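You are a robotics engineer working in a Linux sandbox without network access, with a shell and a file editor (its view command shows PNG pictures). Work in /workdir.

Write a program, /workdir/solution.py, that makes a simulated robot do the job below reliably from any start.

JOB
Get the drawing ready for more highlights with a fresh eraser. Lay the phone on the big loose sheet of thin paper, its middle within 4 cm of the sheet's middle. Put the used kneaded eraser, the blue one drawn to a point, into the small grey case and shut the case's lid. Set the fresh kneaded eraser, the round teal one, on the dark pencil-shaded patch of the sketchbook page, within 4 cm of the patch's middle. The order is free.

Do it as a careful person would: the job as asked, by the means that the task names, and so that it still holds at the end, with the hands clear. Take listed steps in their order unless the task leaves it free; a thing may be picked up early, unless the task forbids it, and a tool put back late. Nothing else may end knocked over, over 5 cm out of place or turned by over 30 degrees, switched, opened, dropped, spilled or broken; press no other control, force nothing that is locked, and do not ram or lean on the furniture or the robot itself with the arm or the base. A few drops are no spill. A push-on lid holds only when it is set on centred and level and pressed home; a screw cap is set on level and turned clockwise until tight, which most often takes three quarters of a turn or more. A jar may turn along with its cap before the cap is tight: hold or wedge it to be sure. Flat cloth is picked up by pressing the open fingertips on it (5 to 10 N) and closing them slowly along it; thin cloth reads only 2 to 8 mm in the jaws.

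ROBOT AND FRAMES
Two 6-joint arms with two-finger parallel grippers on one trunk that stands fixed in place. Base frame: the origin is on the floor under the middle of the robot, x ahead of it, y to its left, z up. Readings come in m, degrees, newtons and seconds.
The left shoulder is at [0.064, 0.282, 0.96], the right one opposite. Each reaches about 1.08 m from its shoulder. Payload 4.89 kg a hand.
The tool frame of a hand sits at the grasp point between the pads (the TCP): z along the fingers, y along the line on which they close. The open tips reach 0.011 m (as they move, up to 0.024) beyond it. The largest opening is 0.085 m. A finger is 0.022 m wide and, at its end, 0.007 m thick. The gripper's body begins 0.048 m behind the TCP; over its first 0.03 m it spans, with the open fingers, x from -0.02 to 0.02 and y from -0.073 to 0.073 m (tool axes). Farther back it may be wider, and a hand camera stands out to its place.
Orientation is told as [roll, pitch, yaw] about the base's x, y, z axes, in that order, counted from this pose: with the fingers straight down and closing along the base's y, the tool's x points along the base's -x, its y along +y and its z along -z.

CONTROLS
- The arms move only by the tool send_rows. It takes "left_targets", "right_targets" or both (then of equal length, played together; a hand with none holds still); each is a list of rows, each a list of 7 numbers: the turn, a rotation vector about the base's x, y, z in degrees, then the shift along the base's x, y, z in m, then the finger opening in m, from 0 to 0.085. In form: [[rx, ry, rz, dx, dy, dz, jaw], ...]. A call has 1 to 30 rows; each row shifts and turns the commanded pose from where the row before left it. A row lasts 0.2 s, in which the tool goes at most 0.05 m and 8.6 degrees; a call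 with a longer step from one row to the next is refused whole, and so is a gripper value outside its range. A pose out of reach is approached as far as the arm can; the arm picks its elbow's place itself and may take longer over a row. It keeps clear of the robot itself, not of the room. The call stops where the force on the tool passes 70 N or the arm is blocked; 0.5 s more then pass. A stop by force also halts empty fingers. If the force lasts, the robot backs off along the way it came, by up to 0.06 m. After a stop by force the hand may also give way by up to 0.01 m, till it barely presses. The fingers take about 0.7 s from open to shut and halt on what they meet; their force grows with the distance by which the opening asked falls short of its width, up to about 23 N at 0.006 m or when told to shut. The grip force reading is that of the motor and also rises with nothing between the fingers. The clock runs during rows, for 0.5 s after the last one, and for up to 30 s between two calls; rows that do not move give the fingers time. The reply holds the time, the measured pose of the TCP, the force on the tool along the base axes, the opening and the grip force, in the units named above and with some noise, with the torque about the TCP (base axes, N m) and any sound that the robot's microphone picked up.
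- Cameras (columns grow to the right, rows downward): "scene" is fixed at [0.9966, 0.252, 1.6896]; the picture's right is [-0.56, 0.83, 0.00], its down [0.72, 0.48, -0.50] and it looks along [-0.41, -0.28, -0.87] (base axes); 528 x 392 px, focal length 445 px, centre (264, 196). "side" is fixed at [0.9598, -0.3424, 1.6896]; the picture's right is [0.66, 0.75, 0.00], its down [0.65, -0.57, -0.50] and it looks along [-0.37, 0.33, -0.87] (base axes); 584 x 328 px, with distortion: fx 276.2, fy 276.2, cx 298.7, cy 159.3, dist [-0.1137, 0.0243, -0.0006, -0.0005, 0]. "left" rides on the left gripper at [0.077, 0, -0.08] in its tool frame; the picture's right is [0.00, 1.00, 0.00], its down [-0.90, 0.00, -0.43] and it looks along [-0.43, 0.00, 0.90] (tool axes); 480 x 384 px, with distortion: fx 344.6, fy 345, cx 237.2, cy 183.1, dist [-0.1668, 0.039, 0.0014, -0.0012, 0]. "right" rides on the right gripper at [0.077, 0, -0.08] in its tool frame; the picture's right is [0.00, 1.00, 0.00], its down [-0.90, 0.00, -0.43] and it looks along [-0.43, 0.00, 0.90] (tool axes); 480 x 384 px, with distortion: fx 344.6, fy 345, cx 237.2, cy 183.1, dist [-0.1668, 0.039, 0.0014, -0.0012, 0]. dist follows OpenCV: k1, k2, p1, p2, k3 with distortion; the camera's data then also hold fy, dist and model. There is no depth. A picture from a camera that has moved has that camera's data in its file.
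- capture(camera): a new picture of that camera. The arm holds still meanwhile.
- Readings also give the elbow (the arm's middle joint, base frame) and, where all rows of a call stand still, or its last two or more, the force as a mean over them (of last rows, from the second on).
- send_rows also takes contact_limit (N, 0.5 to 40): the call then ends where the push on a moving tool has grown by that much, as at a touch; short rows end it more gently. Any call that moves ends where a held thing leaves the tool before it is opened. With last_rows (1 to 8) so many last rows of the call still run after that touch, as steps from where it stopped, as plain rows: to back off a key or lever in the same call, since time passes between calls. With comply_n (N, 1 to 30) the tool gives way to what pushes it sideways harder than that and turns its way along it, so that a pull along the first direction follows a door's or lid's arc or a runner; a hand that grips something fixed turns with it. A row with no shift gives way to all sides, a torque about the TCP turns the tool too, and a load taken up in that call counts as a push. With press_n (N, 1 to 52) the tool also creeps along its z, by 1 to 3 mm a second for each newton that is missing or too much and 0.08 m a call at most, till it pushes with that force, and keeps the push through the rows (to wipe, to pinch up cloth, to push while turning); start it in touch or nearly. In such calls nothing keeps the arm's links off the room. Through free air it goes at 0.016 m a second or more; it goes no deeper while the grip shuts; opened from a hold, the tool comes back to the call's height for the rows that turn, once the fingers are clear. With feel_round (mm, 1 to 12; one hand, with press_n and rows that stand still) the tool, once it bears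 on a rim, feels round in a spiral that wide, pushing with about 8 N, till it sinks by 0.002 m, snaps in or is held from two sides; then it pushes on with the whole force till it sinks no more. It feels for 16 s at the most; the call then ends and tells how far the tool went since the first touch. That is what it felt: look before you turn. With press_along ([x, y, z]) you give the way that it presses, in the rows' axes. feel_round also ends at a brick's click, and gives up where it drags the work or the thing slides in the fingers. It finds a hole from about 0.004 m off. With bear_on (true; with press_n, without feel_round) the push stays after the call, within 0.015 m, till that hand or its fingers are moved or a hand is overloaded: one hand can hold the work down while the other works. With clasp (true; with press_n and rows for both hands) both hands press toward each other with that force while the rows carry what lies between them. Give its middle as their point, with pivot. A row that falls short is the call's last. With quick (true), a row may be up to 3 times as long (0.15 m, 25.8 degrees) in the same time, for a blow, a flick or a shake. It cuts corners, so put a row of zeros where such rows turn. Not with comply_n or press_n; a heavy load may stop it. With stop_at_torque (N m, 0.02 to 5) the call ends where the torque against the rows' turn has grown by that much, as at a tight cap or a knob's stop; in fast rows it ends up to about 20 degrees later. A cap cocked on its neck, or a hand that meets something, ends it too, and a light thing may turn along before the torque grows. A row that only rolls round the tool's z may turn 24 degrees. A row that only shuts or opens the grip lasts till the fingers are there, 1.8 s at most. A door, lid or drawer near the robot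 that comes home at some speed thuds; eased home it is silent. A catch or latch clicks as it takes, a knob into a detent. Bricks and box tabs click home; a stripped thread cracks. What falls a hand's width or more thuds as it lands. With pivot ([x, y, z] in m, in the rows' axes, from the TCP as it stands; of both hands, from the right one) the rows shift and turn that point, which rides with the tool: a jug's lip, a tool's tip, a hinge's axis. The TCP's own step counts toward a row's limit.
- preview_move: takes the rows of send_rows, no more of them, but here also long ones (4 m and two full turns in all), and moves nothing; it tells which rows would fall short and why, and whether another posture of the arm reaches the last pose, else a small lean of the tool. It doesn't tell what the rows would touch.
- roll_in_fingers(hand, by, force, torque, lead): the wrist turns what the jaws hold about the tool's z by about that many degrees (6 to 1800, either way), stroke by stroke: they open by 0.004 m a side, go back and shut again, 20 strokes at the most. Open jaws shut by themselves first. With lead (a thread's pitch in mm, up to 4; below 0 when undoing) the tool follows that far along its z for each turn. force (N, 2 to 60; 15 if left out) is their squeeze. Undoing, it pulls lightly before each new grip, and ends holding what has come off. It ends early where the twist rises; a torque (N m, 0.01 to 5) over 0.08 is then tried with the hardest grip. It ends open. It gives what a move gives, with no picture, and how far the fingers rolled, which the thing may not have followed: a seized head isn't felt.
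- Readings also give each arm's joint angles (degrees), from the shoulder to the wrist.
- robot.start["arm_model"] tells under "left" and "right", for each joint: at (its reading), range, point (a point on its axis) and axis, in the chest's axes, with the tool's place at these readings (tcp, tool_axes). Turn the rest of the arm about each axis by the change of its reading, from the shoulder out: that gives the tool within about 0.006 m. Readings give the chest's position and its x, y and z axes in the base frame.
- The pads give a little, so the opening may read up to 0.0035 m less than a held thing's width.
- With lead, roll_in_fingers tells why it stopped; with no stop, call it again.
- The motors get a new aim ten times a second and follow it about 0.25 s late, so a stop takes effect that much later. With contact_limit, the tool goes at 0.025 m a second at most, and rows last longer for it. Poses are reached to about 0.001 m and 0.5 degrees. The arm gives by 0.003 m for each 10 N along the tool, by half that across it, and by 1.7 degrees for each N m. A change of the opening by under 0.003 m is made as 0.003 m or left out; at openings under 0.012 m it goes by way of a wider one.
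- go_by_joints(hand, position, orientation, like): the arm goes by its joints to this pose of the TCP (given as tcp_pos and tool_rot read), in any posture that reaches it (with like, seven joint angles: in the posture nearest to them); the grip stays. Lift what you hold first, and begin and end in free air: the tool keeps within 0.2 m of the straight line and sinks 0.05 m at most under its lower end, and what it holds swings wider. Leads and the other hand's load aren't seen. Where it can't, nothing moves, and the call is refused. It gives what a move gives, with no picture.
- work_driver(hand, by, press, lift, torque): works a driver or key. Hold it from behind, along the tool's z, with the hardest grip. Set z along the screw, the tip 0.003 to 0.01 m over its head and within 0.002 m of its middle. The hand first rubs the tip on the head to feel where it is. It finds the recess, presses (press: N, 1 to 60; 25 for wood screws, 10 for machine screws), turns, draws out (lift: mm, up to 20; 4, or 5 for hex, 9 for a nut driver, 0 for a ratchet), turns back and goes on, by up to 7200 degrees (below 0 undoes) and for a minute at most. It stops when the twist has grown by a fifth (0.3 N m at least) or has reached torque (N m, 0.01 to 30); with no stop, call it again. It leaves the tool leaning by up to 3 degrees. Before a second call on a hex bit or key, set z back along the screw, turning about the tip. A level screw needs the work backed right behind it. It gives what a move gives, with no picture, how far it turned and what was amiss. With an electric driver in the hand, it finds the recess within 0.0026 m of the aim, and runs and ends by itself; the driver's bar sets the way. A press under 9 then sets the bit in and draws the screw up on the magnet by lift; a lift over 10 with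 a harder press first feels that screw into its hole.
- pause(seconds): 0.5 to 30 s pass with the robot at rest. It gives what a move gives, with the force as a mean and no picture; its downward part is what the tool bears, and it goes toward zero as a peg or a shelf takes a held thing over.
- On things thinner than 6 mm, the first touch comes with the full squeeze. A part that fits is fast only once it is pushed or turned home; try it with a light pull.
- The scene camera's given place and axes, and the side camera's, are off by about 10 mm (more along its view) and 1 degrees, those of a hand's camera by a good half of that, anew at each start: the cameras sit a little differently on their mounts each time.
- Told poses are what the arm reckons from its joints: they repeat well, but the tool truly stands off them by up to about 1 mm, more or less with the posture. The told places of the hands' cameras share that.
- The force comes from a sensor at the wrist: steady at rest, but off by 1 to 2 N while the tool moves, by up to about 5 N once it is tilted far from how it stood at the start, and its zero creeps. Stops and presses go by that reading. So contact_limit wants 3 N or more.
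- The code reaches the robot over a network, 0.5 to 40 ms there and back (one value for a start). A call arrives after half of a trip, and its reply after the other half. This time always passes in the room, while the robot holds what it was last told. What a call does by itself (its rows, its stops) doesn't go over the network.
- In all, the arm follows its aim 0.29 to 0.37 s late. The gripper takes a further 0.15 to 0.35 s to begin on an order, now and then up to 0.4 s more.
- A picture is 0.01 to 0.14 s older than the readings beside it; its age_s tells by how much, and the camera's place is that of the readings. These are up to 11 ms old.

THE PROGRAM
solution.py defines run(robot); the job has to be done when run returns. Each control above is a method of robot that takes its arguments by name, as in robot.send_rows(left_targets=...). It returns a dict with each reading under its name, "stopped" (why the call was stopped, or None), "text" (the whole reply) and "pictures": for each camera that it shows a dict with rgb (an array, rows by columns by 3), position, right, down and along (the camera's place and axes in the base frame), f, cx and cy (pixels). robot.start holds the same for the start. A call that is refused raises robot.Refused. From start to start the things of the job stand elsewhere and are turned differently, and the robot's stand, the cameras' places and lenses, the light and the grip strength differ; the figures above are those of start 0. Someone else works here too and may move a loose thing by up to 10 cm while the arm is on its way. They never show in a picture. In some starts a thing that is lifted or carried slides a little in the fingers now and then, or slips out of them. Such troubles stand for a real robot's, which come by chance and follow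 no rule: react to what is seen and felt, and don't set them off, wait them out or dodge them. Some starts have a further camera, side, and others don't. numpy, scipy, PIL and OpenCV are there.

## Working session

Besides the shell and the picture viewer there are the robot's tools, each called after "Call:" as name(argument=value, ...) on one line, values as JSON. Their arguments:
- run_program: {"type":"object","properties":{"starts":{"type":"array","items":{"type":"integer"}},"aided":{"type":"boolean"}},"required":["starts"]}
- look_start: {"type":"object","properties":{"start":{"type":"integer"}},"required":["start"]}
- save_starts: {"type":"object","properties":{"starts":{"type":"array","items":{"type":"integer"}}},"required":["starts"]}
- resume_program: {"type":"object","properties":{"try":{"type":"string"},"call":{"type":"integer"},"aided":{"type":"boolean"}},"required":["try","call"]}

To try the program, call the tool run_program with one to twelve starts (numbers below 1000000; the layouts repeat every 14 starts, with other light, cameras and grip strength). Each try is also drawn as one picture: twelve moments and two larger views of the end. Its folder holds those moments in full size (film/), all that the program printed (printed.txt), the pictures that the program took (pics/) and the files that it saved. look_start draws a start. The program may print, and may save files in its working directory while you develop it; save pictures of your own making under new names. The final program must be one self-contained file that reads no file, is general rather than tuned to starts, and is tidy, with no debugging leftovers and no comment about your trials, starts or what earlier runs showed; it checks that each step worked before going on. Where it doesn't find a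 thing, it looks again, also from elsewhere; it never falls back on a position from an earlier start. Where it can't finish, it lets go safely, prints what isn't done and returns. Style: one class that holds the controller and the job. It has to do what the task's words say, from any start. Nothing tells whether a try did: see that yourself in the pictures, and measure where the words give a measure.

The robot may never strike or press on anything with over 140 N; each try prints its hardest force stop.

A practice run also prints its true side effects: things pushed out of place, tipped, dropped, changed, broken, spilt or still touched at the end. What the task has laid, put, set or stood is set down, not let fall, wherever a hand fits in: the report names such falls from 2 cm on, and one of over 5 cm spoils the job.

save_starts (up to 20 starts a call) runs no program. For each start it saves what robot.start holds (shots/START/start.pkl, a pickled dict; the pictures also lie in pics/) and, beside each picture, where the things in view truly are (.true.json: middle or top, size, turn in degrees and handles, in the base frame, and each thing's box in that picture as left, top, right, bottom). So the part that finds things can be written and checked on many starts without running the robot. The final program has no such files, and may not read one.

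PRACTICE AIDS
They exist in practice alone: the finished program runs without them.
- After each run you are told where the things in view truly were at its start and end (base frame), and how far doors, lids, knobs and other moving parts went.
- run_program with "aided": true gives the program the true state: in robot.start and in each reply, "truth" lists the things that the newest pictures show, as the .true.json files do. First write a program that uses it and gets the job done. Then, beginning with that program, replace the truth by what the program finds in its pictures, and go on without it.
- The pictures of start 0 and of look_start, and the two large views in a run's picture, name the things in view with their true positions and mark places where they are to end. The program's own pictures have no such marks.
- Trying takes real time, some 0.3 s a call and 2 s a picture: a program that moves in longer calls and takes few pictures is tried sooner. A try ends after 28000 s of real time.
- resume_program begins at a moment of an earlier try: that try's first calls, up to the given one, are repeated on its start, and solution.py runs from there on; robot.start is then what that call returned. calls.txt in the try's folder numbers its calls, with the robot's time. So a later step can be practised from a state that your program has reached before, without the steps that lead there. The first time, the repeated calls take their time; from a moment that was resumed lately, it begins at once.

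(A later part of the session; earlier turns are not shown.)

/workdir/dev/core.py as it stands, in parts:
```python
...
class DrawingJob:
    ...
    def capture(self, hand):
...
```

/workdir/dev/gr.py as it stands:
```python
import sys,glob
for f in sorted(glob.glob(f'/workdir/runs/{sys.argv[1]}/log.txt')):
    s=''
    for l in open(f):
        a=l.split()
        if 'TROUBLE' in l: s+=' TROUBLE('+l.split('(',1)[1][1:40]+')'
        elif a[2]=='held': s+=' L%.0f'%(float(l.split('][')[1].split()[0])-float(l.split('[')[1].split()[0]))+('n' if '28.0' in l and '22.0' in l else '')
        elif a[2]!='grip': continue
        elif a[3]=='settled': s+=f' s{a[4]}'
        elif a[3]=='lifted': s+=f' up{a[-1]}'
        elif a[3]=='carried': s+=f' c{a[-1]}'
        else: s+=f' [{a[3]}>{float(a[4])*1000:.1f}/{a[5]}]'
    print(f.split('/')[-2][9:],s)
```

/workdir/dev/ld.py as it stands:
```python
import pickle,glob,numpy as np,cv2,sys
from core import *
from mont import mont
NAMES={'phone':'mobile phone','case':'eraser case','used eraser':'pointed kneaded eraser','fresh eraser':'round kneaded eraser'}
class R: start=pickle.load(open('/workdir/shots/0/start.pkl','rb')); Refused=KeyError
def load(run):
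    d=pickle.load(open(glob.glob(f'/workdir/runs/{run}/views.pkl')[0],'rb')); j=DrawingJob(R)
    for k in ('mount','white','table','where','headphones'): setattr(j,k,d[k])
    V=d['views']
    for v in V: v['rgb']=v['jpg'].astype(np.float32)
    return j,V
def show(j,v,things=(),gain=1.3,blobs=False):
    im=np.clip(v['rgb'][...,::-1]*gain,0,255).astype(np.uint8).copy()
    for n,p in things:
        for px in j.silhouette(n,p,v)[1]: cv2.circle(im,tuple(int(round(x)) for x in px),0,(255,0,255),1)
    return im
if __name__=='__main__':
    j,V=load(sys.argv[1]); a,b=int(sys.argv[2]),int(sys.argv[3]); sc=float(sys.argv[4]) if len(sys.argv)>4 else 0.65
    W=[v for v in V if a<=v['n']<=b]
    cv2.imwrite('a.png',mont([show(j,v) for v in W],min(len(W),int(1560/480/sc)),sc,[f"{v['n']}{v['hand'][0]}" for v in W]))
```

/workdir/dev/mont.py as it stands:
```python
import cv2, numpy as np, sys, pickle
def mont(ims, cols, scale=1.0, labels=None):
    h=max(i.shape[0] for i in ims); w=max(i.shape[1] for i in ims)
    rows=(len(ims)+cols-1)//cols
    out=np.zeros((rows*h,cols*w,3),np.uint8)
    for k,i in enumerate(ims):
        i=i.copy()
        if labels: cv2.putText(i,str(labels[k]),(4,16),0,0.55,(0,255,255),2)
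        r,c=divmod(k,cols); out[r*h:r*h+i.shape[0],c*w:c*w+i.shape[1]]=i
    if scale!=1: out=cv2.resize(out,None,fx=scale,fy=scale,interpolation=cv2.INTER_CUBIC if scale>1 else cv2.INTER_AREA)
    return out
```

Call:
run_program(starts=[300,210,108,301,302,303,304,305])

```text
start 300: the program ran to its end; ended at 186 s after 131 calls; force stops 0; side effects: none; picture: runs/024_start300/film.png
truly, at the start (base frame, m): mobile phone middle [0.683, -0.009, 0.771], turned 177.0 degrees; sketchbook middle [0.661, -0.123, 0.763], turned 177.0 degrees; pointed kneaded eraser middle [0.551, 0.0, 0.772]; eraser case middle [0.25, -0.072, 0.773], turned 43.0 degrees; eraser case lid middle [0.221, -0.042, 0.812], turned to 120.0 degrees (shut 0.0, open 120.0); round kneaded eraser middle [0.846, 0.178, 0.769]; headphones power key middle [0.652, 0.211, 0.831], slid to -0.0 (shut 0.0, open 0.001); plain ear cup middle [0.58, 0.199, 0.801], turned to 0.0 degrees (shut 0.0, open 95.0); folding headphones middle [0.618, 0.212, 0.784], turned -90.0 degrees; white eraser chip middle [0.616, 0.152, 0.762], turned -90.0 degrees; keyed ear cup middle [0.672, 0.22, 0.8], turned to 0.0 degrees (shut 0.0, open 95.0); phone power key middle [0.643, -0.019, 0.771], slid to -0.0 (shut 0.0, open 0.001); phone volume key middle [0.642, -0.047, 0.771], slid to -0.0 (shut 0.0, open 0.001); thin paper sheet middle [0.717, -0.122, 0.765], its own corners [[0.879, 0.078, 0.764], [0.603, 0.108, 0.765], [0.555, -0.328, 0.765], [0.834, -0.33, 0.765]], 100% lying open; clear wrapper middle [0.852, 0.183, 0.761], its own corners [[0.836, 0.202, 0.76], [0.827, 0.164, 0.76], [0.869, 0.165, 0.761], [0.874, 0.206, 0.762]], 100% lying open; sketchbook cover middle [0.628,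 -0.552, 0.755], turned to -2.0 degrees (shut 180.0, open 0.0)
truly, at the end (base frame, m): mobile phone middle [0.717, -0.124, 0.771], turned 177.0 degrees; sketchbook middle [0.661, -0.123, 0.763], turned 177.0 degrees; pointed kneaded eraser middle [0.25, -0.073, 0.77]; eraser case middle [0.25, -0.072, 0.773], turned 43.0 degrees; eraser case lid middle [0.252, -0.074, 0.787], turned to -0.0 degrees (shut 0.0, open 120.0); round kneaded eraser middle [0.55, -0.005, 0.775]; sketchbook cover middle [0.628, -0.552, 0.755], turned to -2.0 degrees (shut 180.0, open 0.0); folding headphones middle [0.618, 0.212, 0.784], turned -90.0 degrees; plain ear cup middle [0.58, 0.199, 0.801], turned to 0.0 degrees (shut 0.0, open 95.0)
truly, parts that move: eraser case lid turns from 0 (shut) to 120 (open) degrees: 120 at the start, -0 to 120 on the way, -0 at the end; headphones power key slides from 0 (shut) to 1 (open) mm: -0 at the start, -0 to -0 on the way, -0 at the end; plain ear cup turns from 0 (shut) to 95 (open) degrees: 0 at the start, 0 to 0 on the way, 0 at the end; keyed ear cup turns from 0 (shut) to 95 (open) degrees: 0 at the start, 0 to 0 on the way, 0 at the end; phone power key slides from 0 (shut) to 1 (open) mm: -0 at the start, -0 to -0 on the way, -0 at the end; phone volume key slides from 0 (shut) to 1 (open) mm: -0 at the start, -0 to -0 on the way, -0 at the end; sketchbook cover turns from 180 (shut) to 0 (open) degrees: -2 at the start, -2 to -2 on the way, -2 at the end
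All done.

start 210: the program ran to its end; ended at 200 s after 148 calls; force stops 0; side effects: none; picture: runs/024_start210/film.png
truly, at the start (base frame, m): mobile phone middle [0.563, -0.118, 0.771], turned -87.0 degrees; sketchbook middle [0.679, -0.126, 0.763], turned -86.0 degrees; pointed kneaded eraser middle [0.57, -0.249, 0.772]; eraser case middle [0.413, 0.1, 0.773], turned 1.0 degrees; eraser case lid middle [0.412, 0.142, 0.812], turned to 120.0 degrees (shut 0.0, open 120.0); round kneaded eraser middle [0.846, 0.178, 0.769]; headphones power key middle [0.652, 0.211, 0.831], slid to -0.0 (shut 0.0, open 0.001); keyed ear cup middle [0.672, 0.22, 0.8], turned to 0.0 degrees (shut 0.0, open 95.0); plain ear cup middle [0.58, 0.199, 0.801], turned to 0.0 degrees (shut 0.0, open 95.0); folding headphones middle [0.618, 0.212, 0.784], turned -90.0 degrees; phone volume key middle [0.605, -0.154, 0.771], slid to -0.0 (shut 0.0, open 0.001); white eraser chip middle [0.616, 0.152, 0.762], turned -90.0 degrees; thin paper sheet middle [0.671, -0.07, 0.765], its own corners [[0.454, 0.067, 0.764], [0.457, -0.211, 0.765], [0.895, -0.206, 0.765], [0.864, 0.071, 0.765]], 100% lying open; pencil shaving middle [0.923, -0.285, 0.761], turned -90.0 degrees; clear wrapper middle [0.852, 0.183, 0.761], its own corners [[0.836, 0.202, 0.76], [0.827, 0.164, 0.76], [0.869, 0.165, 0.761], [0.874, 0.206, 0.762]], 100% lying open; plain wooden pencil middle [0.889, 0.124, 0.763], turned 175.0 degrees
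truly, at the end (base frame, m): mobile phone middle [0.673, -0.071, 0.771], turned -87.0 degrees; sketchbook middle [0.679, -0.126, 0.763], turned -86.0 degrees; pointed kneaded eraser middle [0.414, 0.099, 0.77]; eraser case middle [0.413, 0.099, 0.773], turned 1.0 degrees; eraser case lid middle [0.413, 0.097, 0.787], turned to -0.0 degrees (shut 0.0, open 120.0); round kneaded eraser middle [0.575, -0.252, 0.775]; folding headphones middle [0.618, 0.212, 0.784], turned -90.0 degrees
truly, parts that move: eraser case lid turns from 0 (shut) to 120 (open) degrees: 120 at the start, -0 to 120 on the way, -0 at the end; headphones power key slides from 0 (shut) to 1 (open) mm: -0 at the start, -0 to -0 on the way, -0 at the end; keyed ear cup turns from 0 (shut) to 95 (open) degrees: 0 at the start, 0 to 0 on the way, 0 at the end; plain ear cup turns from 0 (shut) to 95 (open) degrees: 0 at the start, 0 to 0 on the way, 0 at the end; phone volume key slides from 0 (shut) to 1 (open) mm: -0 at the start, -0 to -0 on the way, -0 at the end; phone power key slides from 0 (shut) to 1 (open) mm: -0 at the start, -0 to -0 on the way, -0 at the end
Setback: the phone is not between the fingers
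All done.

start 108: the program ran to its end; ended at 211 s after 141 calls; force stops 0; side effects: none; picture: runs/024_start108/film.png
truly, at the start (base frame, m): mobile phone middle [0.699, -0.084, 0.771], turned -91.0 degrees; sketchbook middle [0.814, -0.101, 0.763], turned -91.0 degrees; pointed kneaded eraser middle [0.695, -0.216, 0.772]; eraser case middle [0.456, 0.223, 0.773], turned -174.0 degrees; eraser case lid middle [0.461, 0.181, 0.812], turned to 120.0 degrees (shut 0.0, open 120.0); round kneaded eraser middle [0.896, 0.179, 0.769]; headphones power key middle [0.702, 0.211, 0.831], slid to -0.0 (shut 0.0, open 0.001); folding headphones middle [0.668, 0.212, 0.784], turned -90.0 degrees; plain ear cup middle [0.63, 0.199, 0.801], turned to 0.0 degrees (shut 0.0, open 95.0); keyed ear cup middle [0.722, 0.221, 0.8], turned to 0.0 degrees (shut 0.0, open 95.0); white eraser chip middle [0.666, 0.152, 0.762], turned -90.0 degrees; wooden tool tray middle [0.9, 0.53, 0.769], turned -90.0 degrees; white block eraser middle [0.875, 0.57, 0.77], turned -84.0 degrees; thin blending stump middle [0.912, 0.53, 0.768], turned -90.0 degrees; thin paper sheet middle [0.81, -0.045, 0.765], its own corners [[0.604, 0.109, 0.764], [0.585, -0.168, 0.765], [1.022, -0.199, 0.765], [1.014, 0.08, 0.765]], 100% lying open; clear wrapper middle [0.902, 0.183, 0.761], its own corners [[0.886, 0.202, 0.76], [0.877, 0.164, 0.76], [0.919, 0.165, 0.761], [0.923, 0.206, 0.762]], 100% lying open
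truly, at the end (base frame, m): mobile phone middle [0.813, -0.045, 0.771], turned -91.0 degrees; sketchbook middle [0.814, -0.101, 0.763], turned -91.0 degrees; pointed kneaded eraser middle [0.455, 0.223, 0.769]; eraser case middle [0.456, 0.224, 0.773], turned -174.0 degrees; eraser case lid middle [0.456, 0.226, 0.787], turned to -0.0 degrees (shut 0.0, open 120.0); round kneaded eraser middle [0.699, -0.218, 0.775]
truly, parts that move: eraser case lid turns from 0 (shut) to 120 (open) degrees: 120 at the start, -0 to 120 on the way, -0 at the end; headphones power key slides from 0 (shut) to 1 (open) mm: -0 at the start, -0 to -0 on the way, -0 at the end; plain ear cup turns from 0 (shut) to 95 (open) degrees: 0 at the start, 0 to 0 on the way, 0 at the end; keyed ear cup turns from 0 (shut) to 95 (open) degrees: 0 at the start, 0 to 0 on the way, 0 at the end; phone power key slides from 0 (shut) to 1 (open) mm: -0 at the start, -0 to -0 on the way, -0 at the end; phone volume key slides from 0 (shut) to 1 (open) mm: -0 at the start, -0 to -0 on the way, -0 at the end
All done.

start 301: the program ran to its end; ended at 202 s after 139 calls; force stops 0; side effects: none; picture: runs/024_start301/film.png
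truly, at the start (base frame, m): mobile phone middle [0.699, -0.084, 0.771], turned -91.0 degrees; sketchbook middle [0.814, -0.101, 0.763], turned -91.0 degrees; pointed kneaded eraser middle [0.695, -0.216, 0.772]; eraser case middle [0.352, 0.109, 0.773], turned -159.0 degrees; eraser case lid middle [0.367, 0.07, 0.812], turned to 120.0 degrees (shut 0.0, open 120.0); round kneaded eraser middle [0.896, 0.178, 0.769]; plain ear cup middle [0.63, 0.199, 0.801], turned to 0.0 degrees (shut 0.0, open 95.0); folding headphones middle [0.668, 0.212, 0.784], turned -90.0 degrees; keyed ear cup middle [0.722, 0.22, 0.8], turned to 0.0 degrees (shut 0.0, open 95.0); phone volume key middle [0.738, -0.124, 0.771], slid to -0.0 (shut 0.0, open 0.001); thin paper sheet middle [0.81, -0.045, 0.765], its own corners [[0.605, 0.108, 0.764], [0.585, -0.168, 0.765], [1.022, -0.199, 0.765], [1.014, 0.08, 0.765]], 100% lying open
truly, at the end (base frame, m): mobile phone middle [0.814, -0.044, 0.771], turned -91.0 degrees; sketchbook middle [0.814, -0.101, 0.763], turned -91.0 degrees; pointed kneaded eraser middle [0.352, 0.108, 0.77]; eraser case middle [0.352, 0.109, 0.773], turned -159.0 degrees; eraser case lid middle [0.351, 0.112, 0.787], turned to -0.0 degrees (shut 0.0, open 120.0); round kneaded eraser middle [0.703, -0.22, 0.774]
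truly, parts that move: eraser case lid turns from 0 (shut) to 120 (open) degrees: 120 at the start, -0 to 120 on the way, -0 at the end; plain ear cup turns from 0 (shut) to 95 (open) degrees: 0 at the start, 0 to 0 on the way, 0 at the end; keyed ear cup turns from 0 (shut) to 95 (open) degrees: 0 at the start, 0 to 0 on the way, 0 at the end; phone volume key slides from 0 (shut) to 1 (open) mm: -0 at the start, -0 to -0 on the way, -0 at the end; phone power key slides from 0 (shut) to 1 (open) mm: -0 at the start, -0 to -0 on the way, -0 at the end; headphones power key slides from 0 (shut) to 1 (open) mm: -0 at the start, -0 to -0 on the way, -0 at the end
All done.

start 302: the program ran to its end; ended at 202 s after 142 calls; force stops 0; side effects: none; picture: runs/024_start302/film.png
truly, at the start (base frame, m): mobile phone middle [0.699, -0.084, 0.771], turned -91.0 degrees; sketchbook middle [0.814, -0.101, 0.763], turned -91.0 degrees; pointed kneaded eraser middle [0.695, -0.216, 0.772]; eraser case middle [0.476, 0.096, 0.773], turned 177.0 degrees; eraser case lid middle [0.474, 0.054, 0.812], turned to 120.0 degrees (shut 0.0, open 120.0); round kneaded eraser middle [0.896, 0.178, 0.769]; headphones power key middle [0.702, 0.211, 0.831], slid to -0.0 (shut 0.0, open 0.001); folding headphones middle [0.668, 0.212, 0.784], turned -90.0 degrees; plain ear cup middle [0.63, 0.199, 0.801], turned to 0.0 degrees (shut 0.0, open 95.0); keyed ear cup middle [0.722, 0.22, 0.8], turned to 0.0 degrees (shut 0.0, open 95.0); phone volume key middle [0.738, -0.124, 0.771], slid to -0.0 (shut 0.0, open 0.001); thin paper sheet middle [0.81, -0.045, 0.765], its own corners [[0.605, 0.108, 0.764], [0.585, -0.168, 0.765], [1.022, -0.199, 0.765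], [1.014, 0.08, 0.765]], 100% lying open; clear wrapper middle [0.902, 0.183, 0.761], its own corners [[0.886, 0.202, 0.76], [0.877, 0.164, 0.76], [0.919, 0.165, 0.761], [0.924, 0.206, 0.762]], 100% lying open; wooden tool tray middle [0.9, 0.53, 0.769], turned -90.0 degrees; white block eraser middle [0.875, 0.57, 0.77], turned -84.0 degrees; thin blending stump middle [0.912, 0.53, 0.768], turned -90.0 degrees
truly, at the end (base frame, m): mobile phone middle [0.813, -0.045, 0.771], turned -91.0 degrees; sketchbook middle [0.814, -0.101, 0.763], turned -91.0 degrees; pointed kneaded eraser middle [0.476, 0.096, 0.769]; eraser case middle [0.476, 0.096, 0.773], turned 177.0 degrees; eraser case lid middle [0.476, 0.098, 0.787], turned to -0.0 degrees (shut 0.0, open 120.0); round kneaded eraser middle [0.702, -0.219, 0.775]
truly, parts that move: eraser case lid turns from 0 (shut) to 120 (open) degrees: 120 at the start, -0 to 120 on the way, -0 at the end; headphones power key slides from 0 (shut) to 1 (open) mm: -0 at the start, -0 to -0 on the way, -0 at the end; plain ear cup turns from 0 (shut) to 95 (open) degrees: 0 at the start, 0 to 0 on the way, 0 at the end; keyed ear cup turns from 0 (shut) to 95 (open) degrees: 0 at the start, 0 to 0 on the way, 0 at the end; phone volume key slides from 0 (shut) to 1 (open) mm: -0 at the start, -0 to -0 on the way, -0 at the end; phone power key slides from 0 (shut) to 1 (open) mm: -0 at the start, -0 to -0 on the way, -0 at the end
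All done.

start 303: the program ran to its end; ended at 280 s after 192 calls; force stops 0; side effects: none; picture: runs/024_start303/film.png
truly, at the start (base frame, m): mobile phone middle [0.649, -0.034, 0.771], turned -91.0 degrees; sketchbook middle [0.764, -0.051, 0.763], turned -91.0 degrees; pointed kneaded eraser middle [0.645, -0.166, 0.772]; eraser case middle [0.281, -0.158, 0.773], turned 143.0 degrees; eraser case lid middle [0.256, -0.192, 0.812], turned to 120.0 degrees (shut 0.0, open 120.0); round kneaded eraser middle [0.846, 0.228, 0.769]; plain ear cup middle [0.58, 0.249, 0.801], turned to 0.0 degrees (shut 0.0, open 95.0); headphones power key middle [0.652, 0.261, 0.831], slid to -0.0 (shut 0.0, open 0.001); folding headphones middle [0.618, 0.262, 0.784], turned -90.0 degrees; white eraser chip middle [0.616, 0.202, 0.762], turned -90.0 degrees; keyed ear cup middle [0.672, 0.27, 0.8], turned to 0.0 degrees (shut 0.0, open 95.0); phone power key middle [0.66, -0.073, 0.771], slid to -0.0 (shut 0.0, open 0.001); thin paper sheet middle [0.76, 0.005, 0.765], its own corners [[0.555, 0.158, 0.764], [0.535, -0.118, 0.765], [0.972, -0.149, 0.765], [0.964, 0.13, 0.765]], 100% lying open; phone volume key middle [0.688, -0.074, 0.771], slid to -0.0 (shut 0.0, open 0.001); clear wrapper middle [0.852, 0.233, 0.761], its own corners [[0.836, 0.252, 0.76], [0.827, 0.214, 0.76], [0.869, 0.215, 0.761], [0.874, 0.256, 0.762]], 100% lying open
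truly, at the end (base frame, m): mobile phone middle [0.763, 0.004, 0.771], turned -91.0 degrees; sketchbook middle [0.764, -0.051, 0.763], turned -91.0 degrees; pointed kneaded eraser middle [0.283, -0.154, 0.771]; eraser case middle [0.282, -0.157, 0.773], turned 143.0 degrees; eraser case lid middle [0.283, -0.155, 0.787], turned to -0.0 degrees (shut 0.0, open 120.0); round kneaded eraser middle [0.651, -0.166, 0.777]; folding headphones middle [0.618, 0.262, 0.784], turned -90.0 degrees; plain ear cup middle [0.58, 0.249, 0.801], turned to 0.0 degrees (shut 0.0, open 95.0); keyed ear cup middle [0.672, 0.27, 0.8], turned to 0.0 degrees (shut 0.0, open 95.0)
truly, parts that move: eraser case lid turns from 0 (shut) to 120 (open) degrees: 120 at the start, -0 to 120 on the way, -0 at the end; plain ear cup turns from 0 (shut) to 95 (open) degrees: 0 at the start, 0 to 0 on the way, 0 at the end; headphones power key slides from 0 (shut) to 1 (open) mm: -0 at the start, -0 to -0 on the way, -0 at the end; keyed ear cup turns from 0 (shut) to 95 (open) degrees: 0 at the start, 0 to 0 on the way, 0 at the end; phone power key slides from 0 (shut) to 1 (open) mm: -0 at the start, -0 to -0 on the way, -0 at the end; phone volume key slides from 0 (shut) to 1 (open) mm: -0 at the start, -0 to -0 on the way, -0 at the end
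Setback: the fresh eraser did not come up
All done.

start 304: the program ran to its end; ended at 204 s after 139 calls; force stops 0; side effects: none; picture: runs/024_start304/film.png
truly, at the start (base frame, m): mobile phone middle [0.699, -0.084, 0.771], turned -91.0 degrees; sketchbook middle [0.814, -0.101, 0.763], turned -91.0 degrees; pointed kneaded eraser middle [0.695, -0.216, 0.772]; eraser case middle [0.456, 0.223, 0.773], turned -174.0 degrees; eraser case lid middle [0.461, 0.181, 0.812], turned to 120.0 degrees (shut 0.0, open 120.0); round kneaded eraser middle [0.896, 0.178, 0.769]; headphones power key middle [0.702, 0.211, 0.831], slid to -0.0 (shut 0.0, open 0.001); plain ear cup middle [0.63, 0.199, 0.801], turned to 0.0 degrees (shut 0.0, open 95.0); folding headphones middle [0.668, 0.212, 0.784], turned -90.0 degrees; keyed ear cup middle [0.722, 0.22, 0.8], turned to 0.0 degrees (shut 0.0, open 95.0); white eraser chip middle [0.666, 0.152, 0.762], turned -90.0 degrees; thin paper sheet middle [0.81, -0.045, 0.765], its own corners [[0.605, 0.108, 0.764], [0.585, -0.168, 0.765], [1.022, -0.199, 0.765], [1.014, 0.08, 0.765]], 100% lying open; clear wrapper middle [0.902, 0.183, 0.761], its own corners [[0.886, 0.202, 0.76], [0.877, 0.164, 0.76], [0.919, 0.165, 0.761], [0.924, 0.206, 0.762]], 100% lying open
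truly, at the end (base frame, m): mobile phone middle [0.813, -0.047, 0.771], turned -91.0 degrees; sketchbook middle [0.814, -0.101, 0.763], turned -91.0 degrees; pointed kneaded eraser middle [0.456, 0.223, 0.769]; eraser case middle [0.456, 0.224, 0.773], turned -174.0 degrees; eraser case lid middle [0.456, 0.226, 0.787], turned to -0.0 degrees (shut 0.0, open 120.0); round kneaded eraser middle [0.703, -0.219, 0.774]
truly, parts that move: eraser case lid turns from 0 (shut) to 120 (open) degrees: 120 at the start, -0 to 120 on the way, -0 at the end; headphones power key slides from 0 (shut) to 1 (open) mm: -0 at the start, -0 to -0 on the way, -0 at the end; plain ear cup turns from 0 (shut) to 95 (open) degrees: 0 at the start, 0 to 0 on the way, 0 at the end; keyed ear cup turns from 0 (shut) to 95 (open) degrees: 0 at the start, 0 to 0 on the way, 0 at the end; phone power key slides from 0 (shut) to 1 (open) mm: -0 at the start, -0 to -0 on the way, -0 at the end; phone volume key slides from 0 (shut) to 1 (open) mm: -0 at the start, -0 to -0 on the way, -0 at the end
All done.

start 305: the program ran to its end; ended at 192 s after 136 calls; force stops 0; side effects: none; picture: runs/024_start305/film.png
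truly, at the start (base frame, m): mobile phone middle [0.649, -0.084, 0.771], turned -91.0 degrees; sketchbook middle [0.764, -0.101, 0.763], turned -91.0 degrees; pointed kneaded eraser middle [0.645, -0.216, 0.772]; eraser case middle [0.296, -0.087, 0.773], turned -63.0 degrees; eraser case lid middle [0.333, -0.068, 0.812], turned to 120.0 degrees (shut 0.0, open 120.0); round kneaded eraser middle [0.846, 0.179, 0.769]; headphones power key middle [0.652, 0.211, 0.831], slid to -0.0 (shut 0.0, open 0.001); plain ear cup middle [0.58, 0.199, 0.801], turned to 0.0 degrees (shut 0.0, open 95.0); folding headphones middle [0.618, 0.212, 0.784], turned -90.0 degrees; keyed ear cup middle [0.672, 0.221, 0.8], turned to 0.0 degrees (shut 0.0, open 95.0); white eraser chip middle [0.616, 0.152, 0.762], turned -90.0 degrees; thin paper sheet middle [0.76, -0.045, 0.765], its own corners [[0.554, 0.109, 0.764], [0.535, -0.168, 0.765], [0.972, -0.199, 0.765], [0.964, 0.08, 0.765]], 100% lying open; phone volume key middle [0.688, -0.123, 0.771], slid to -0.0 (shut 0.0, open 0.001); clear wrapper middle [0.852, 0.183, 0.761], its own corners [[0.836, 0.202, 0.76], [0.827, 0.164, 0.76], [0.869, 0.165, 0.761], [0.873, 0.206, 0.762]], 100% lying open
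truly, at the end (base frame, m): mobile phone middle [0.763, -0.046, 0.771], turned -91.0 degrees; sketchbook middle [0.764, -0.101, 0.763], turned -91.0 degrees; pointed kneaded eraser middle [0.297, -0.087, 0.77]; eraser case middle [0.296, -0.087, 0.773], turned -63.0 degrees; eraser case lid middle [0.293, -0.088, 0.787], turned to -0.0 degrees (shut 0.0, open 120.0); round kneaded eraser middle [0.652, -0.218, 0.775]; folding headphones middle [0.618, 0.212, 0.784], turned -90.0 degrees; plain ear cup middle [0.58, 0.199, 0.801], turned to 0.0 degrees (shut 0.0, open 95.0)
truly, parts that move: eraser case lid turns from 0 (shut) to 120 (open) degrees: 120 at the start, -0 to 120 on the way, -0 at the end; headphones power key slides from 0 (shut) to 1 (open) mm: -0 at the start, -0 to -0 on the way, -0 at the end; plain ear cup turns from 0 (shut) to 95 (open) degrees: 0 at the start, 0 to 0 on the way, 0 at the end; keyed ear cup turns from 0 (shut) to 95 (open) degrees: 0 at the start, 0 to 0 on the way, 0 at the end; phone volume key slides from 0 (shut) to 1 (open) mm: -0 at the start, -0 to -0 on the way, -0 at the end; phone power key slides from 0 (shut) to 1 (open) mm: -0 at the start, -0 to -0 on the way, -0 at the end
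All done.
```

```bash
cd /workdir/dev; python3 gr.py '024*' | sed 's/\[70.5[^]]*\] up[0-9.]* c[0-9.]* \[85[^]]*\]/PH/'; grep -B3 'TROUBLE' ../runs/024_start210/log.txt | cut -c1-140; grep -A14 'unmoved fresh' ../runs/024_start303/log.txt | grep -v 'preview\|grip' | cut -c1-140 | head -24
```

```text
108  [15.5>16.4/3.6] s2.45 up1.9 L49 c1.8 L48 [20.5>20.7/0.1] PH [24.0>24.6/0.7] s0.6 [20.9>21.8/2.5] s2.3 up2.2 c1.4 [35.9>35.5/0.0]
210  [15.5>16.5/3.9] s2.3 up2.2 L47 c2.1 L47 [20.5>20.9/0.0] TROUBLE(the phone is not between the fingers') ) PH [24.0>23.2/2.8] s2.6 up1.6 c1.7 [39.0>38.9/0.0]
300  [15.5>15.9/4.1] s2.65 up2.3 L51 c2.0 L50 [20.5>20.7/0.1] PH [24.0>22.9/3.1] s2.2 up2.0 c1.7 [39.0>38.9/0.0]
301  [15.5>16.3/4.1] s2.65 up2.6 L48 c2.1 L48 [20.5>20.7/0.0] PH [24.0>24.5/0.8] s1.15 up0.6 c0.9 [39.0>39.1/0.0]
302  [15.5>16.3/3.3] s2.65 up2.3 L50 c1.6 L50 [20.5>20.7/0.2] PH [24.0>25.2/0.0] s0.05 [20.9>20.1/3.0] s2.45 up2.1 c2.0 [35.9>35.7/0.0]
303  [15.5>17.6/1.4] s0.25 [12.4>16.0/2.2] s1.1 up0.6 L58 c0.4 L56 [17.4>17.2/0.1] PH [24.0>25.2/0.0] s0.05 [20.9>21.2/0.1] s0.45 [17.8>20.8/0.0] s0.05 up0.0 TROUBLE(the fresh eraser did not come up') 
) c0.0 [32.8>32.8/0.0] [23.0>24.0/0.1] s0.0 [19.9>19.2/3.4] s2.65 up2.2 c2.4 [34.9>34.8/0.0]
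304  [15.5>16.8/3.1] s2.45 up2.1 L50 c1.8 L50 [20.5>21.2/0.0] PH [24.0>24.4/2.7] s1.9 up2.3 c1.6 [39.0>39.2/0.0]
305  [15.5>16.0/4.2] s2.3 up2.2 L49 c2.2 L50 [20.5>20.8/0.0] PH [24.0>24.4/1.2] s1.2 up0.8 c0.9 [39.0>39.3/0.0]
 107.2 #79 unmoved phone True q 0.88 d [0.5 0.7] [-0.0]
 110.7 #80 feel True tips 6.9 lean [-0 -0] yaw 3 
 111.9 #82 unmoved phone False q 0.46 d [1.2 -0.8] [-0.4]
 111.9 #82 TROUBLE lay_phone RuntimeError('the phone is not between the fingers') 
 186.0 #129 unmoved fresh eraser True [0.1 0.0][29.7 27.4]
 189.9 #130 feel True tips 2.0 lean [-0 -0] yaw -14 
 191.2 #132 unmoved fresh eraser True [0.4 0.1][31.3 28.9]
 208.3 #143 TROUBLE set_eraser RuntimeError('the fresh eraser did not come up') 
 213.6 #145 feel True tips 2.1 lean [-0 -0] yaw -14 
 223.0 #152 detect patch l 1 [0.651 -0.167][356]   q [1.00 0.66 0.54]
 223.0 #152 detect fresh eraser l 1 None  
--
 230.3 #159 unmoved fresh eraser True [0.3 1.0][34.6 24.4]
 234.3 #160 feel True tips 1.9 lean [0 0] yaw 46 
 235.5 #162 unmoved fresh eraser True [0.7 1.1][35.8 28.3]
 256.0 #173 feel True tips 8.3 lean [-0 -0] yaw -45 
 261.9 #176 == set_eraser None
 264.3 #180 detect patch l 1 [0.651 -0.167][356]   q [1.00 0.65 0.52]
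 264.3 #180 detect fresh eraser l 1 [0.654 -0.167][298]  [44 31 18]0.02
 264.3 #180 == eraser_set True
 264.3 #180 == eraser_stowed True
```

```bash
cd /workdir/dev; grep 'grip\|held' ../runs/024_start303/log.txt | cut -c1-100; python3 - <<'EOF'
from ld import *
j,V=load('024_start303')
W=[v for v in V if 37<=v['n']<=54 or 131<=v['n']<=181]
print([(v['n'],v['opening']) for v in W])
W=[v for v in W if v['n'] not in (152,)][:12]
cv2.imwrite('a.png',mont([show(j,v,gain=1.5)[120:384,100:380] for v in W],6,0.9,[f"{v['n']}{v['hand'][0]} {v['opening']}" for v in W]))
EOF
```

```text
  57.4 #39 grip 15.5 0.0176 1.4
  57.4 #41 grip settled 0.25
  62.7 #42 grip 12.4 0.016 2.2
  62.7 #44 grip settled 1.1
  67.8 #46 grip lifted used eraser 0.6
  67.8 #46 held [-22.5 -6.4][35.1 5.6] F 0.6 
  76.0 #49 grip carried used eraser 0.4
  76.0 #50 held [-20.9 -5.7][35.5 5.6] F 0.4 
  85.0 #56 grip 17.4 0.0172 0.1
 155.2 #106 grip 70.5 0.0788 28.7
 156.9 #107 grip lifted phone 28.3
 160.4 #109 grip carried phone 28.8
 164.5 #111 grip 85.0 0.0852 0.1
 193.3 #133 grip 24.0 0.0252 0.0
 193.3 #135 grip settled 0.05
 198.2 #136 grip 20.9 0.0212 0.1
 198.2 #138 grip settled 0.45
 203.2 #139 grip 17.8 0.0208 0.0
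 203.2 #141 grip settled 0.05
 208.3 #143 grip lifted fresh eraser 0.0
 209.8 #144 grip carried fresh eraser 0.0
 215.2 #146 grip 32.8 0.0328 0.0
 237.7 #163 grip 23.0 0.024 0.1
 237.7 #165 grip settled 0.0
 242.8 #166 grip 19.9 0.0192 3.4
 242.8 #168 grip settled 2.65
 247.9 #170 grip lifted fresh eraser 2.2
 252.7 #172 grip carried fresh eraser 2.4
 257.9 #174 grip 34.9 0.0348 0.0
[(38, 0.0452), (46, 0.0124), (50, 0.0124), (53, 0.0124), (132, 0.0504), (143, 0.0176), (152, 0.0852), (156, 0.0852), (159, 0.0484), (162, 0.0484), (170, 0.0188), (180, 0.0848)]
```

View /workdir/dev/a.png

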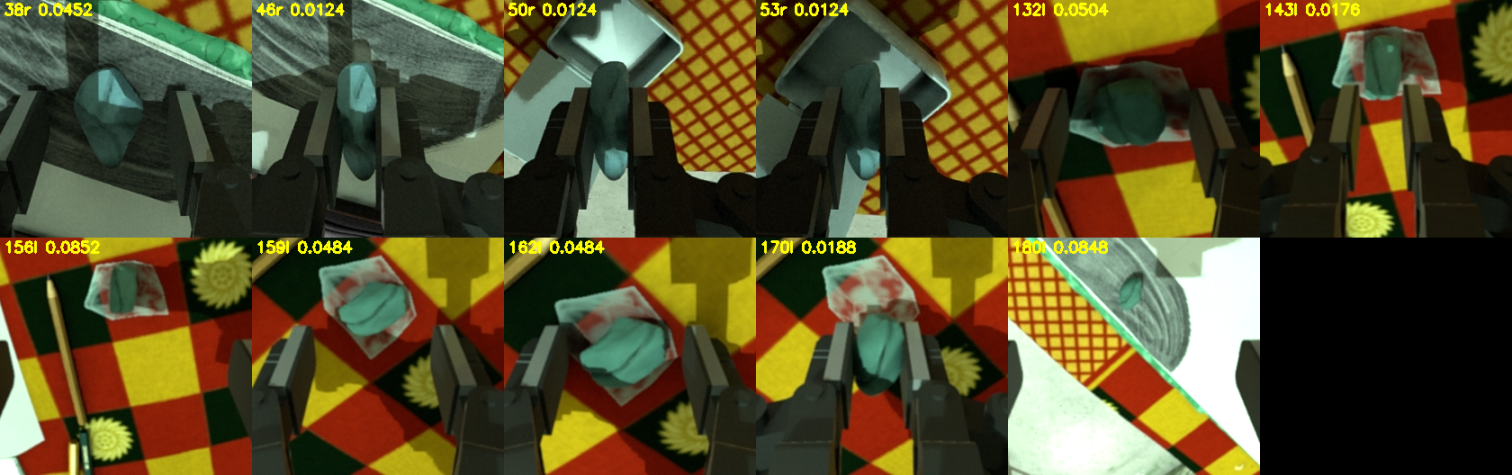

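```bash
cd /workdir; cat > solution.py <<'EOF'
import numpy as np
def run(robot):
    z=[0]*6
    H='left' if robot.start.get('time_s',200)>100 else 'right'
    def rd(r): return f"{r['time_s']:.1f}:{r[H+'_width']*1000:.1f}/{r[H+'_grasp_force']}"+('!' if r['stopped'] else '')
    for j in (0.0333,0.0302,0.0271,0.024,0.0209):
        out=[rd(robot.send_rows(**{H+'_targets':[z+[j]]}))]
        if j<0.028:
            for k in range(3): out.append(rd(robot.pause(seconds=0.5)))
        print(j,' '.join(out))
    for k in range(3):
        print('up',rd(robot.send_rows(**{H+'_targets':[[0,0,0,0,0,0.007,j]]*2})))
    c=robot.capture(camera=H)
    print(c.keys())
EOF
```

```text
(no output)
```

Call:
resume_program(try="024_start303", call=132)

```text
start 303: the program ran to its end; ended at 211 s after 18 calls; force stops 0; side effects: none; picture: runs/025_start303/film.png
truly, at the start (base frame, m): mobile phone middle [0.649, -0.034, 0.771], turned -91.0 degrees; sketchbook middle [0.764, -0.051, 0.763], turned -91.0 degrees; pointed kneaded eraser middle [0.645, -0.166, 0.772]; eraser case middle [0.281, -0.158, 0.773], turned 143.0 degrees; eraser case lid middle [0.256, -0.192, 0.812], turned to 120.0 degrees (shut 0.0, open 120.0); round kneaded eraser middle [0.846, 0.228, 0.769]; plain ear cup middle [0.58, 0.249, 0.801], turned to 0.0 degrees (shut 0.0, open 95.0); headphones power key middle [0.652, 0.261, 0.831], slid to -0.0 (shut 0.0, open 0.001); folding headphones middle [0.618, 0.262, 0.784], turned -90.0 degrees; white eraser chip middle [0.616, 0.202, 0.762], turned -90.0 degrees; keyed ear cup middle [0.672, 0.27, 0.8], turned to 0.0 degrees (shut 0.0, open 95.0); phone power key middle [0.66, -0.073, 0.771], slid to -0.0 (shut 0.0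, open 0.001); thin paper sheet middle [0.76, 0.005, 0.765], its own corners [[0.555, 0.158, 0.764], [0.535, -0.118, 0.765], [0.972, -0.149, 0.765], [0.964, 0.13, 0.765]], 100% lying open; phone volume key middle [0.688, -0.074, 0.771], slid to -0.0 (shut 0.0, open 0.001); clear wrapper middle [0.852, 0.233, 0.761], its own corners [[0.836, 0.252, 0.76], [0.827, 0.214, 0.76], [0.869, 0.215, 0.761], [0.874, 0.256, 0.762]], 100% lying open
truly, at the end (base frame, m): mobile phone middle [0.763, 0.004, 0.771], turned -91.0 degrees; sketchbook middle [0.764, -0.051, 0.763], turned -91.0 degrees; pointed kneaded eraser middle [0.283, -0.154, 0.771]; eraser case middle [0.282, -0.157, 0.773], turned 143.0 degrees; eraser case lid middle [0.283, -0.155, 0.787], turned to -0.0 degrees (shut 0.0, open 120.0); round kneaded eraser middle [0.846, 0.228, 0.771]; clear wrapper middle [0.852, 0.233, 0.761], its own corners [[0.836, 0.252, 0.76], [0.827, 0.214, 0.76], [0.869, 0.215, 0.761], [0.874, 0.256, 0.762]], 100% lying open; plain wooden pencil middle [0.889, 0.174, 0.763], turned 175.0 degrees; keyed ear cup middle [0.672, 0.27, 0.8], turned to 0.0 degrees (shut 0.0, open 95.0); dark green pencil middle [1.035, 0.151, 0.764], turned -12.0 degrees; yellow pencil middle [1.048, 0.13, 0.764], turned -18.0 degrees; thin paper sheet middle [0.76, 0.005, 0.765], its own corners [[0.554, 0.158, 0.764], [0.535, -0.118, 0.765], [0.972, -0.149, 0.765], [0.964, 0.13, 0.765]], 100% lying open; folding headphones middle [0.618, 0.262, 0.784], turned -90.0 degrees; plain ear cup middle [0.58, 0.249, 0.801], turned to 0.0 degrees (shut 0.0, open 95.0); thin blending stump middle [0.862, 0.58, 0.768], turned -90.0 degrees; wooden tool tray middle [0.85, 0.58, 0.769], turned -90.0 degrees
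truly, parts that move: eraser case lid turns from 0 (shut) to 120 (open) degrees: 120 at the start, -0 to 120 on the way, -0 at the end; plain ear cup turns from 0 (shut) to 95 (open) degrees: 0 at the start, 0 to 0 on the way, 0 at the end; headphones power key slides from 0 (shut) to 1 (open) mm: -0 at the start, -0 to -0 on the way, -0 at the end; keyed ear cup turns from 0 (shut) to 95 (open) degrees: 0 at the start, 0 to 0 on the way, 0 at the end; phone power key slides from 0 (shut) to 1 (open) mm: -0 at the start, -0 to -0 on the way, -0 at the end; phone volume key slides from 0 (shut) to 1 (open) mm: -0 at the start, -0 to -0 on the way, -0 at the end
0.0333 192.5:33.2/0.1
0.0302 193.9:30.4/0.0
0.0271 195.4:27.6/0.6 196.4:27.6/0.6 197.5:27.6/0.6 198.5:27.6/0.0
0.024 199.8:22.8/4.4 200.8:22.4/2.1 201.8:22.4/2.7 202.9:22.4/2.3
0.0209 204.7:21.2/0.1! 205.7:21.2/0.1 206.7:21.2/0.0 207.8:21.2/0.1
up 208.8:21.2/0.1
up 209.9:21.2/0.1
up 210.9:21.2/0.1
dict_keys(['stopped', 'text', 'taken', 'pictures'])
```

```bash
cd /workdir; cat > solution.py <<'EOF'
import numpy as np
def run(robot):
    z=[0]*6
    H='left'
    def go(rows): return robot.send_rows(**{H+'_targets':rows})
    def rd(r): return f"{r[H+'_width']*1000:.1f}/{r[H+'_grasp_force']}"+('!' if r['stopped'] else '')
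    def series(js,via):
        for j in js:
            if via: go([z+[j+0.005]])
            a=go([z+[j]]); b=robot.pause(seconds=1.5); c=robot.pause(seconds=0.5)
            print(f"{j*1000:.1f}: {rd(a)} {rd(b)} {rd(c)}",end=' | ')
        print()
    series(np.arange(0.027,0.0175,-0.001),True)
    go([z+[0.055]]); go([[0,0,7.5,0,0,0,0.055]]*12)
    series(np.arange(0.038,0.019,-0.0015),True)
    go([z+[0.055]]); go([[0,0,-7.5,0,0,0,0.055]]*12)
    series(np.arange(0.036,0.016,-0.002),True)
    go([z+[0.055]]); go([[0,0,0,0,0,0.02,0.055]]*2)
EOF
```

```text
(no output)
```

Call:
resume_program(try="024_start303", call=132)

```text
start 303: the program ran to its end; ended at 391 s after 138 calls; force stops 0; side effects: none; picture: runs/026_start303/film.png
truly, at the start (base frame, m): mobile phone middle [0.649, -0.034, 0.771], turned -91.0 degrees; sketchbook middle [0.764, -0.051, 0.763], turned -91.0 degrees; pointed kneaded eraser middle [0.645, -0.166, 0.772]; eraser case middle [0.281, -0.158, 0.773], turned 143.0 degrees; eraser case lid middle [0.256, -0.192, 0.812], turned to 120.0 degrees (shut 0.0, open 120.0); round kneaded eraser middle [0.846, 0.228, 0.769]; plain ear cup middle [0.58, 0.249, 0.801], turned to 0.0 degrees (shut 0.0, open 95.0); headphones power key middle [0.652, 0.261, 0.831], slid to -0.0 (shut 0.0, open 0.001); folding headphones middle [0.618, 0.262, 0.784], turned -90.0 degrees; white eraser chip middle [0.616, 0.202, 0.762], turned -90.0 degrees; keyed ear cup middle [0.672, 0.27, 0.8], turned to 0.0 degrees (shut 0.0, open 95.0); phone power key middle [0.66, -0.073, 0.771], slid to -0.0 (shut 0.0, open 0.001); thin paper sheet middle [0.76, 0.005, 0.765], its own corners [[0.555, 0.158, 0.764], [0.535, -0.118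, 0.765], [0.972, -0.149, 0.765], [0.964, 0.13, 0.765]], 100% lying open; phone volume key middle [0.688, -0.074, 0.771], slid to -0.0 (shut 0.0, open 0.001); clear wrapper middle [0.852, 0.233, 0.761], its own corners [[0.836, 0.252, 0.76], [0.827, 0.214, 0.76], [0.869, 0.215, 0.761], [0.874, 0.256, 0.762]], 100% lying open
truly, at the end (base frame, m): mobile phone middle [0.763, 0.004, 0.771], turned -91.0 degrees; sketchbook middle [0.764, -0.051, 0.763], turned -91.0 degrees; eraser case middle [0.282, -0.157, 0.773], turned 143.0 degrees; eraser case lid middle [0.283, -0.155, 0.787], turned to -0.0 degrees (shut 0.0, open 120.0); round kneaded eraser middle [0.846, 0.228, 0.774]; clear wrapper middle [0.852, 0.232, 0.761], its own corners [[0.836, 0.252, 0.76], [0.826, 0.214, 0.76], [0.868, 0.214, 0.761], [0.874, 0.255, 0.762]], 100% lying open; plain wooden pencil middle [0.889, 0.174, 0.763], turned 175.0 degrees; keyed ear cup middle [0.672, 0.27, 0.8], turned to 0.0 degrees (shut 0.0, open 95.0); dark green pencil middle [1.035, 0.151, 0.764], turned -12.0 degrees; yellow pencil middle [1.048, 0.13, 0.764], turned -18.0 degrees; thin paper sheet middle [0.76, 0.005, 0.765], its own corners [[0.554, 0.158, 0.764], [0.535, -0.118, 0.765], [0.972, -0.149, 0.765], [0.964, 0.13, 0.765]], 100% lying open; folding headphones middle [0.618, 0.262, 0.784], turned -90.0 degrees; plain ear cup middle [0.58, 0.249, 0.801], turned to 0.0 degrees (shut 0.0, open 95.0); thin blending stump middle [0.862, 0.58, 0.768], turned -90.0 degrees; wooden tool tray middle [0.85, 0.58, 0.769], turned -90.0 degrees; thick blending stump middle [0.883, 0.58, 0.77], turned -90.0 degrees
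truly, parts that move: eraser case lid turns from 0 (shut) to 120 (open) degrees: 120 at the start, -0 to 120 on the way, -0 at the end; plain ear cup turns from 0 (shut) to 95 (open) degrees: 0 at the start, 0 to 0 on the way, 0 at the end; headphones power key slides from 0 (shut) to 1 (open) mm: -0 at the start, -0 to -0 on the way, -0 at the end; keyed ear cup turns from 0 (shut) to 95 (open) degrees: 0 at the start, 0 to 0 on the way, 0 at the end; phone power key slides from 0 (shut) to 1 (open) mm: -0 at the start, -0 to -0 on the way, -0 at the end; phone volume key slides from 0 (shut) to 1 (open) mm: -0 at the start, -0 to -0 on the way, -0 at the end
27.0: 27.6/0.7 27.6/0.4 27.6/0.5 | 26.0: 26.8/1.0 26.8/1.2 26.8/0.5 | 25.0: 25.6/2.5 25.2/1.4 25.2/1.0 | 24.0: 23.2/3.5 22.8/2.1 22.8/2.6 | 23.0: 23.2/1.1 23.2/1.1 23.2/1.2 | 22.0: 21.6/3.4 21.2/3.1 21.2/2.2 | 21.0: 21.6/1.0 21.6/1.8 21.6/1.6 | 20.0: 20.8/3.5 20.4/2.7 20.4/2.5 | 19.0: 21.6/0.1! 18.8/0.0 18.8/0.1 | 18.0: 17.6/0.3 17.6/0.4 17.6/0.7 | 
38.0: 37.6/0.1 37.6/0.1 37.6/0.0 | 36.5: 36.8/0.1 36.8/0.1 36.8/0.1 | 35.0: 34.8/0.0 34.8/0.1 34.8/0.0 | 33.5: 33.6/0.0 33.6/0.2 33.6/0.3 | 32.0: 32.0/0.9 32.0/0.9 32.0/0.7 | 30.5: 29.2/2.1 28.8/1.4 28.8/1.2 | 29.0: 29.2/1.4 29.2/0.3 29.2/1.4 | 27.5: 28.0/2.0 28.0/1.3 27.6/1.6 | 26.0: 26.8/2.3 26.4/2.1 26.4/2.2 | 24.5: 24.0/4.0 23.6/2.4 23.6/2.5 | 23.0: 24.0/1.1 24.0/0.9 24.0/1.4 | 21.5: 18.4/17.8 20.4/0.0 20.4/0.0 | 20.0: 20.4/0.2 20.4/0.2 20.4/0.1 | 
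36.0: 36.4/0.2 36.4/0.0 36.4/0.0 | 34.0: 34.4/0.1 34.4/0.1 34.4/0.1 | 32.0: 32.4/0.0 32.4/0.0 32.4/0.0 | 30.0: 30.4/0.1 30.4/0.1 30.4/0.2 | 28.0: 28.4/0.1 28.4/0.0 28.4/0.1 | 26.0: 26.4/0.0 26.4/0.1 26.4/0.1 | 24.0: 24.4/0.3 24.4/0.0 24.4/0.1 | 22.0: 22.4/0.4 22.4/0.0 22.4/0.1 | 20.0: 20.8/2.5 20.4/2.4 20.4/2.3 | 18.0: 18.4/4.9 16.4/1.5 16.4/1.6 |
```

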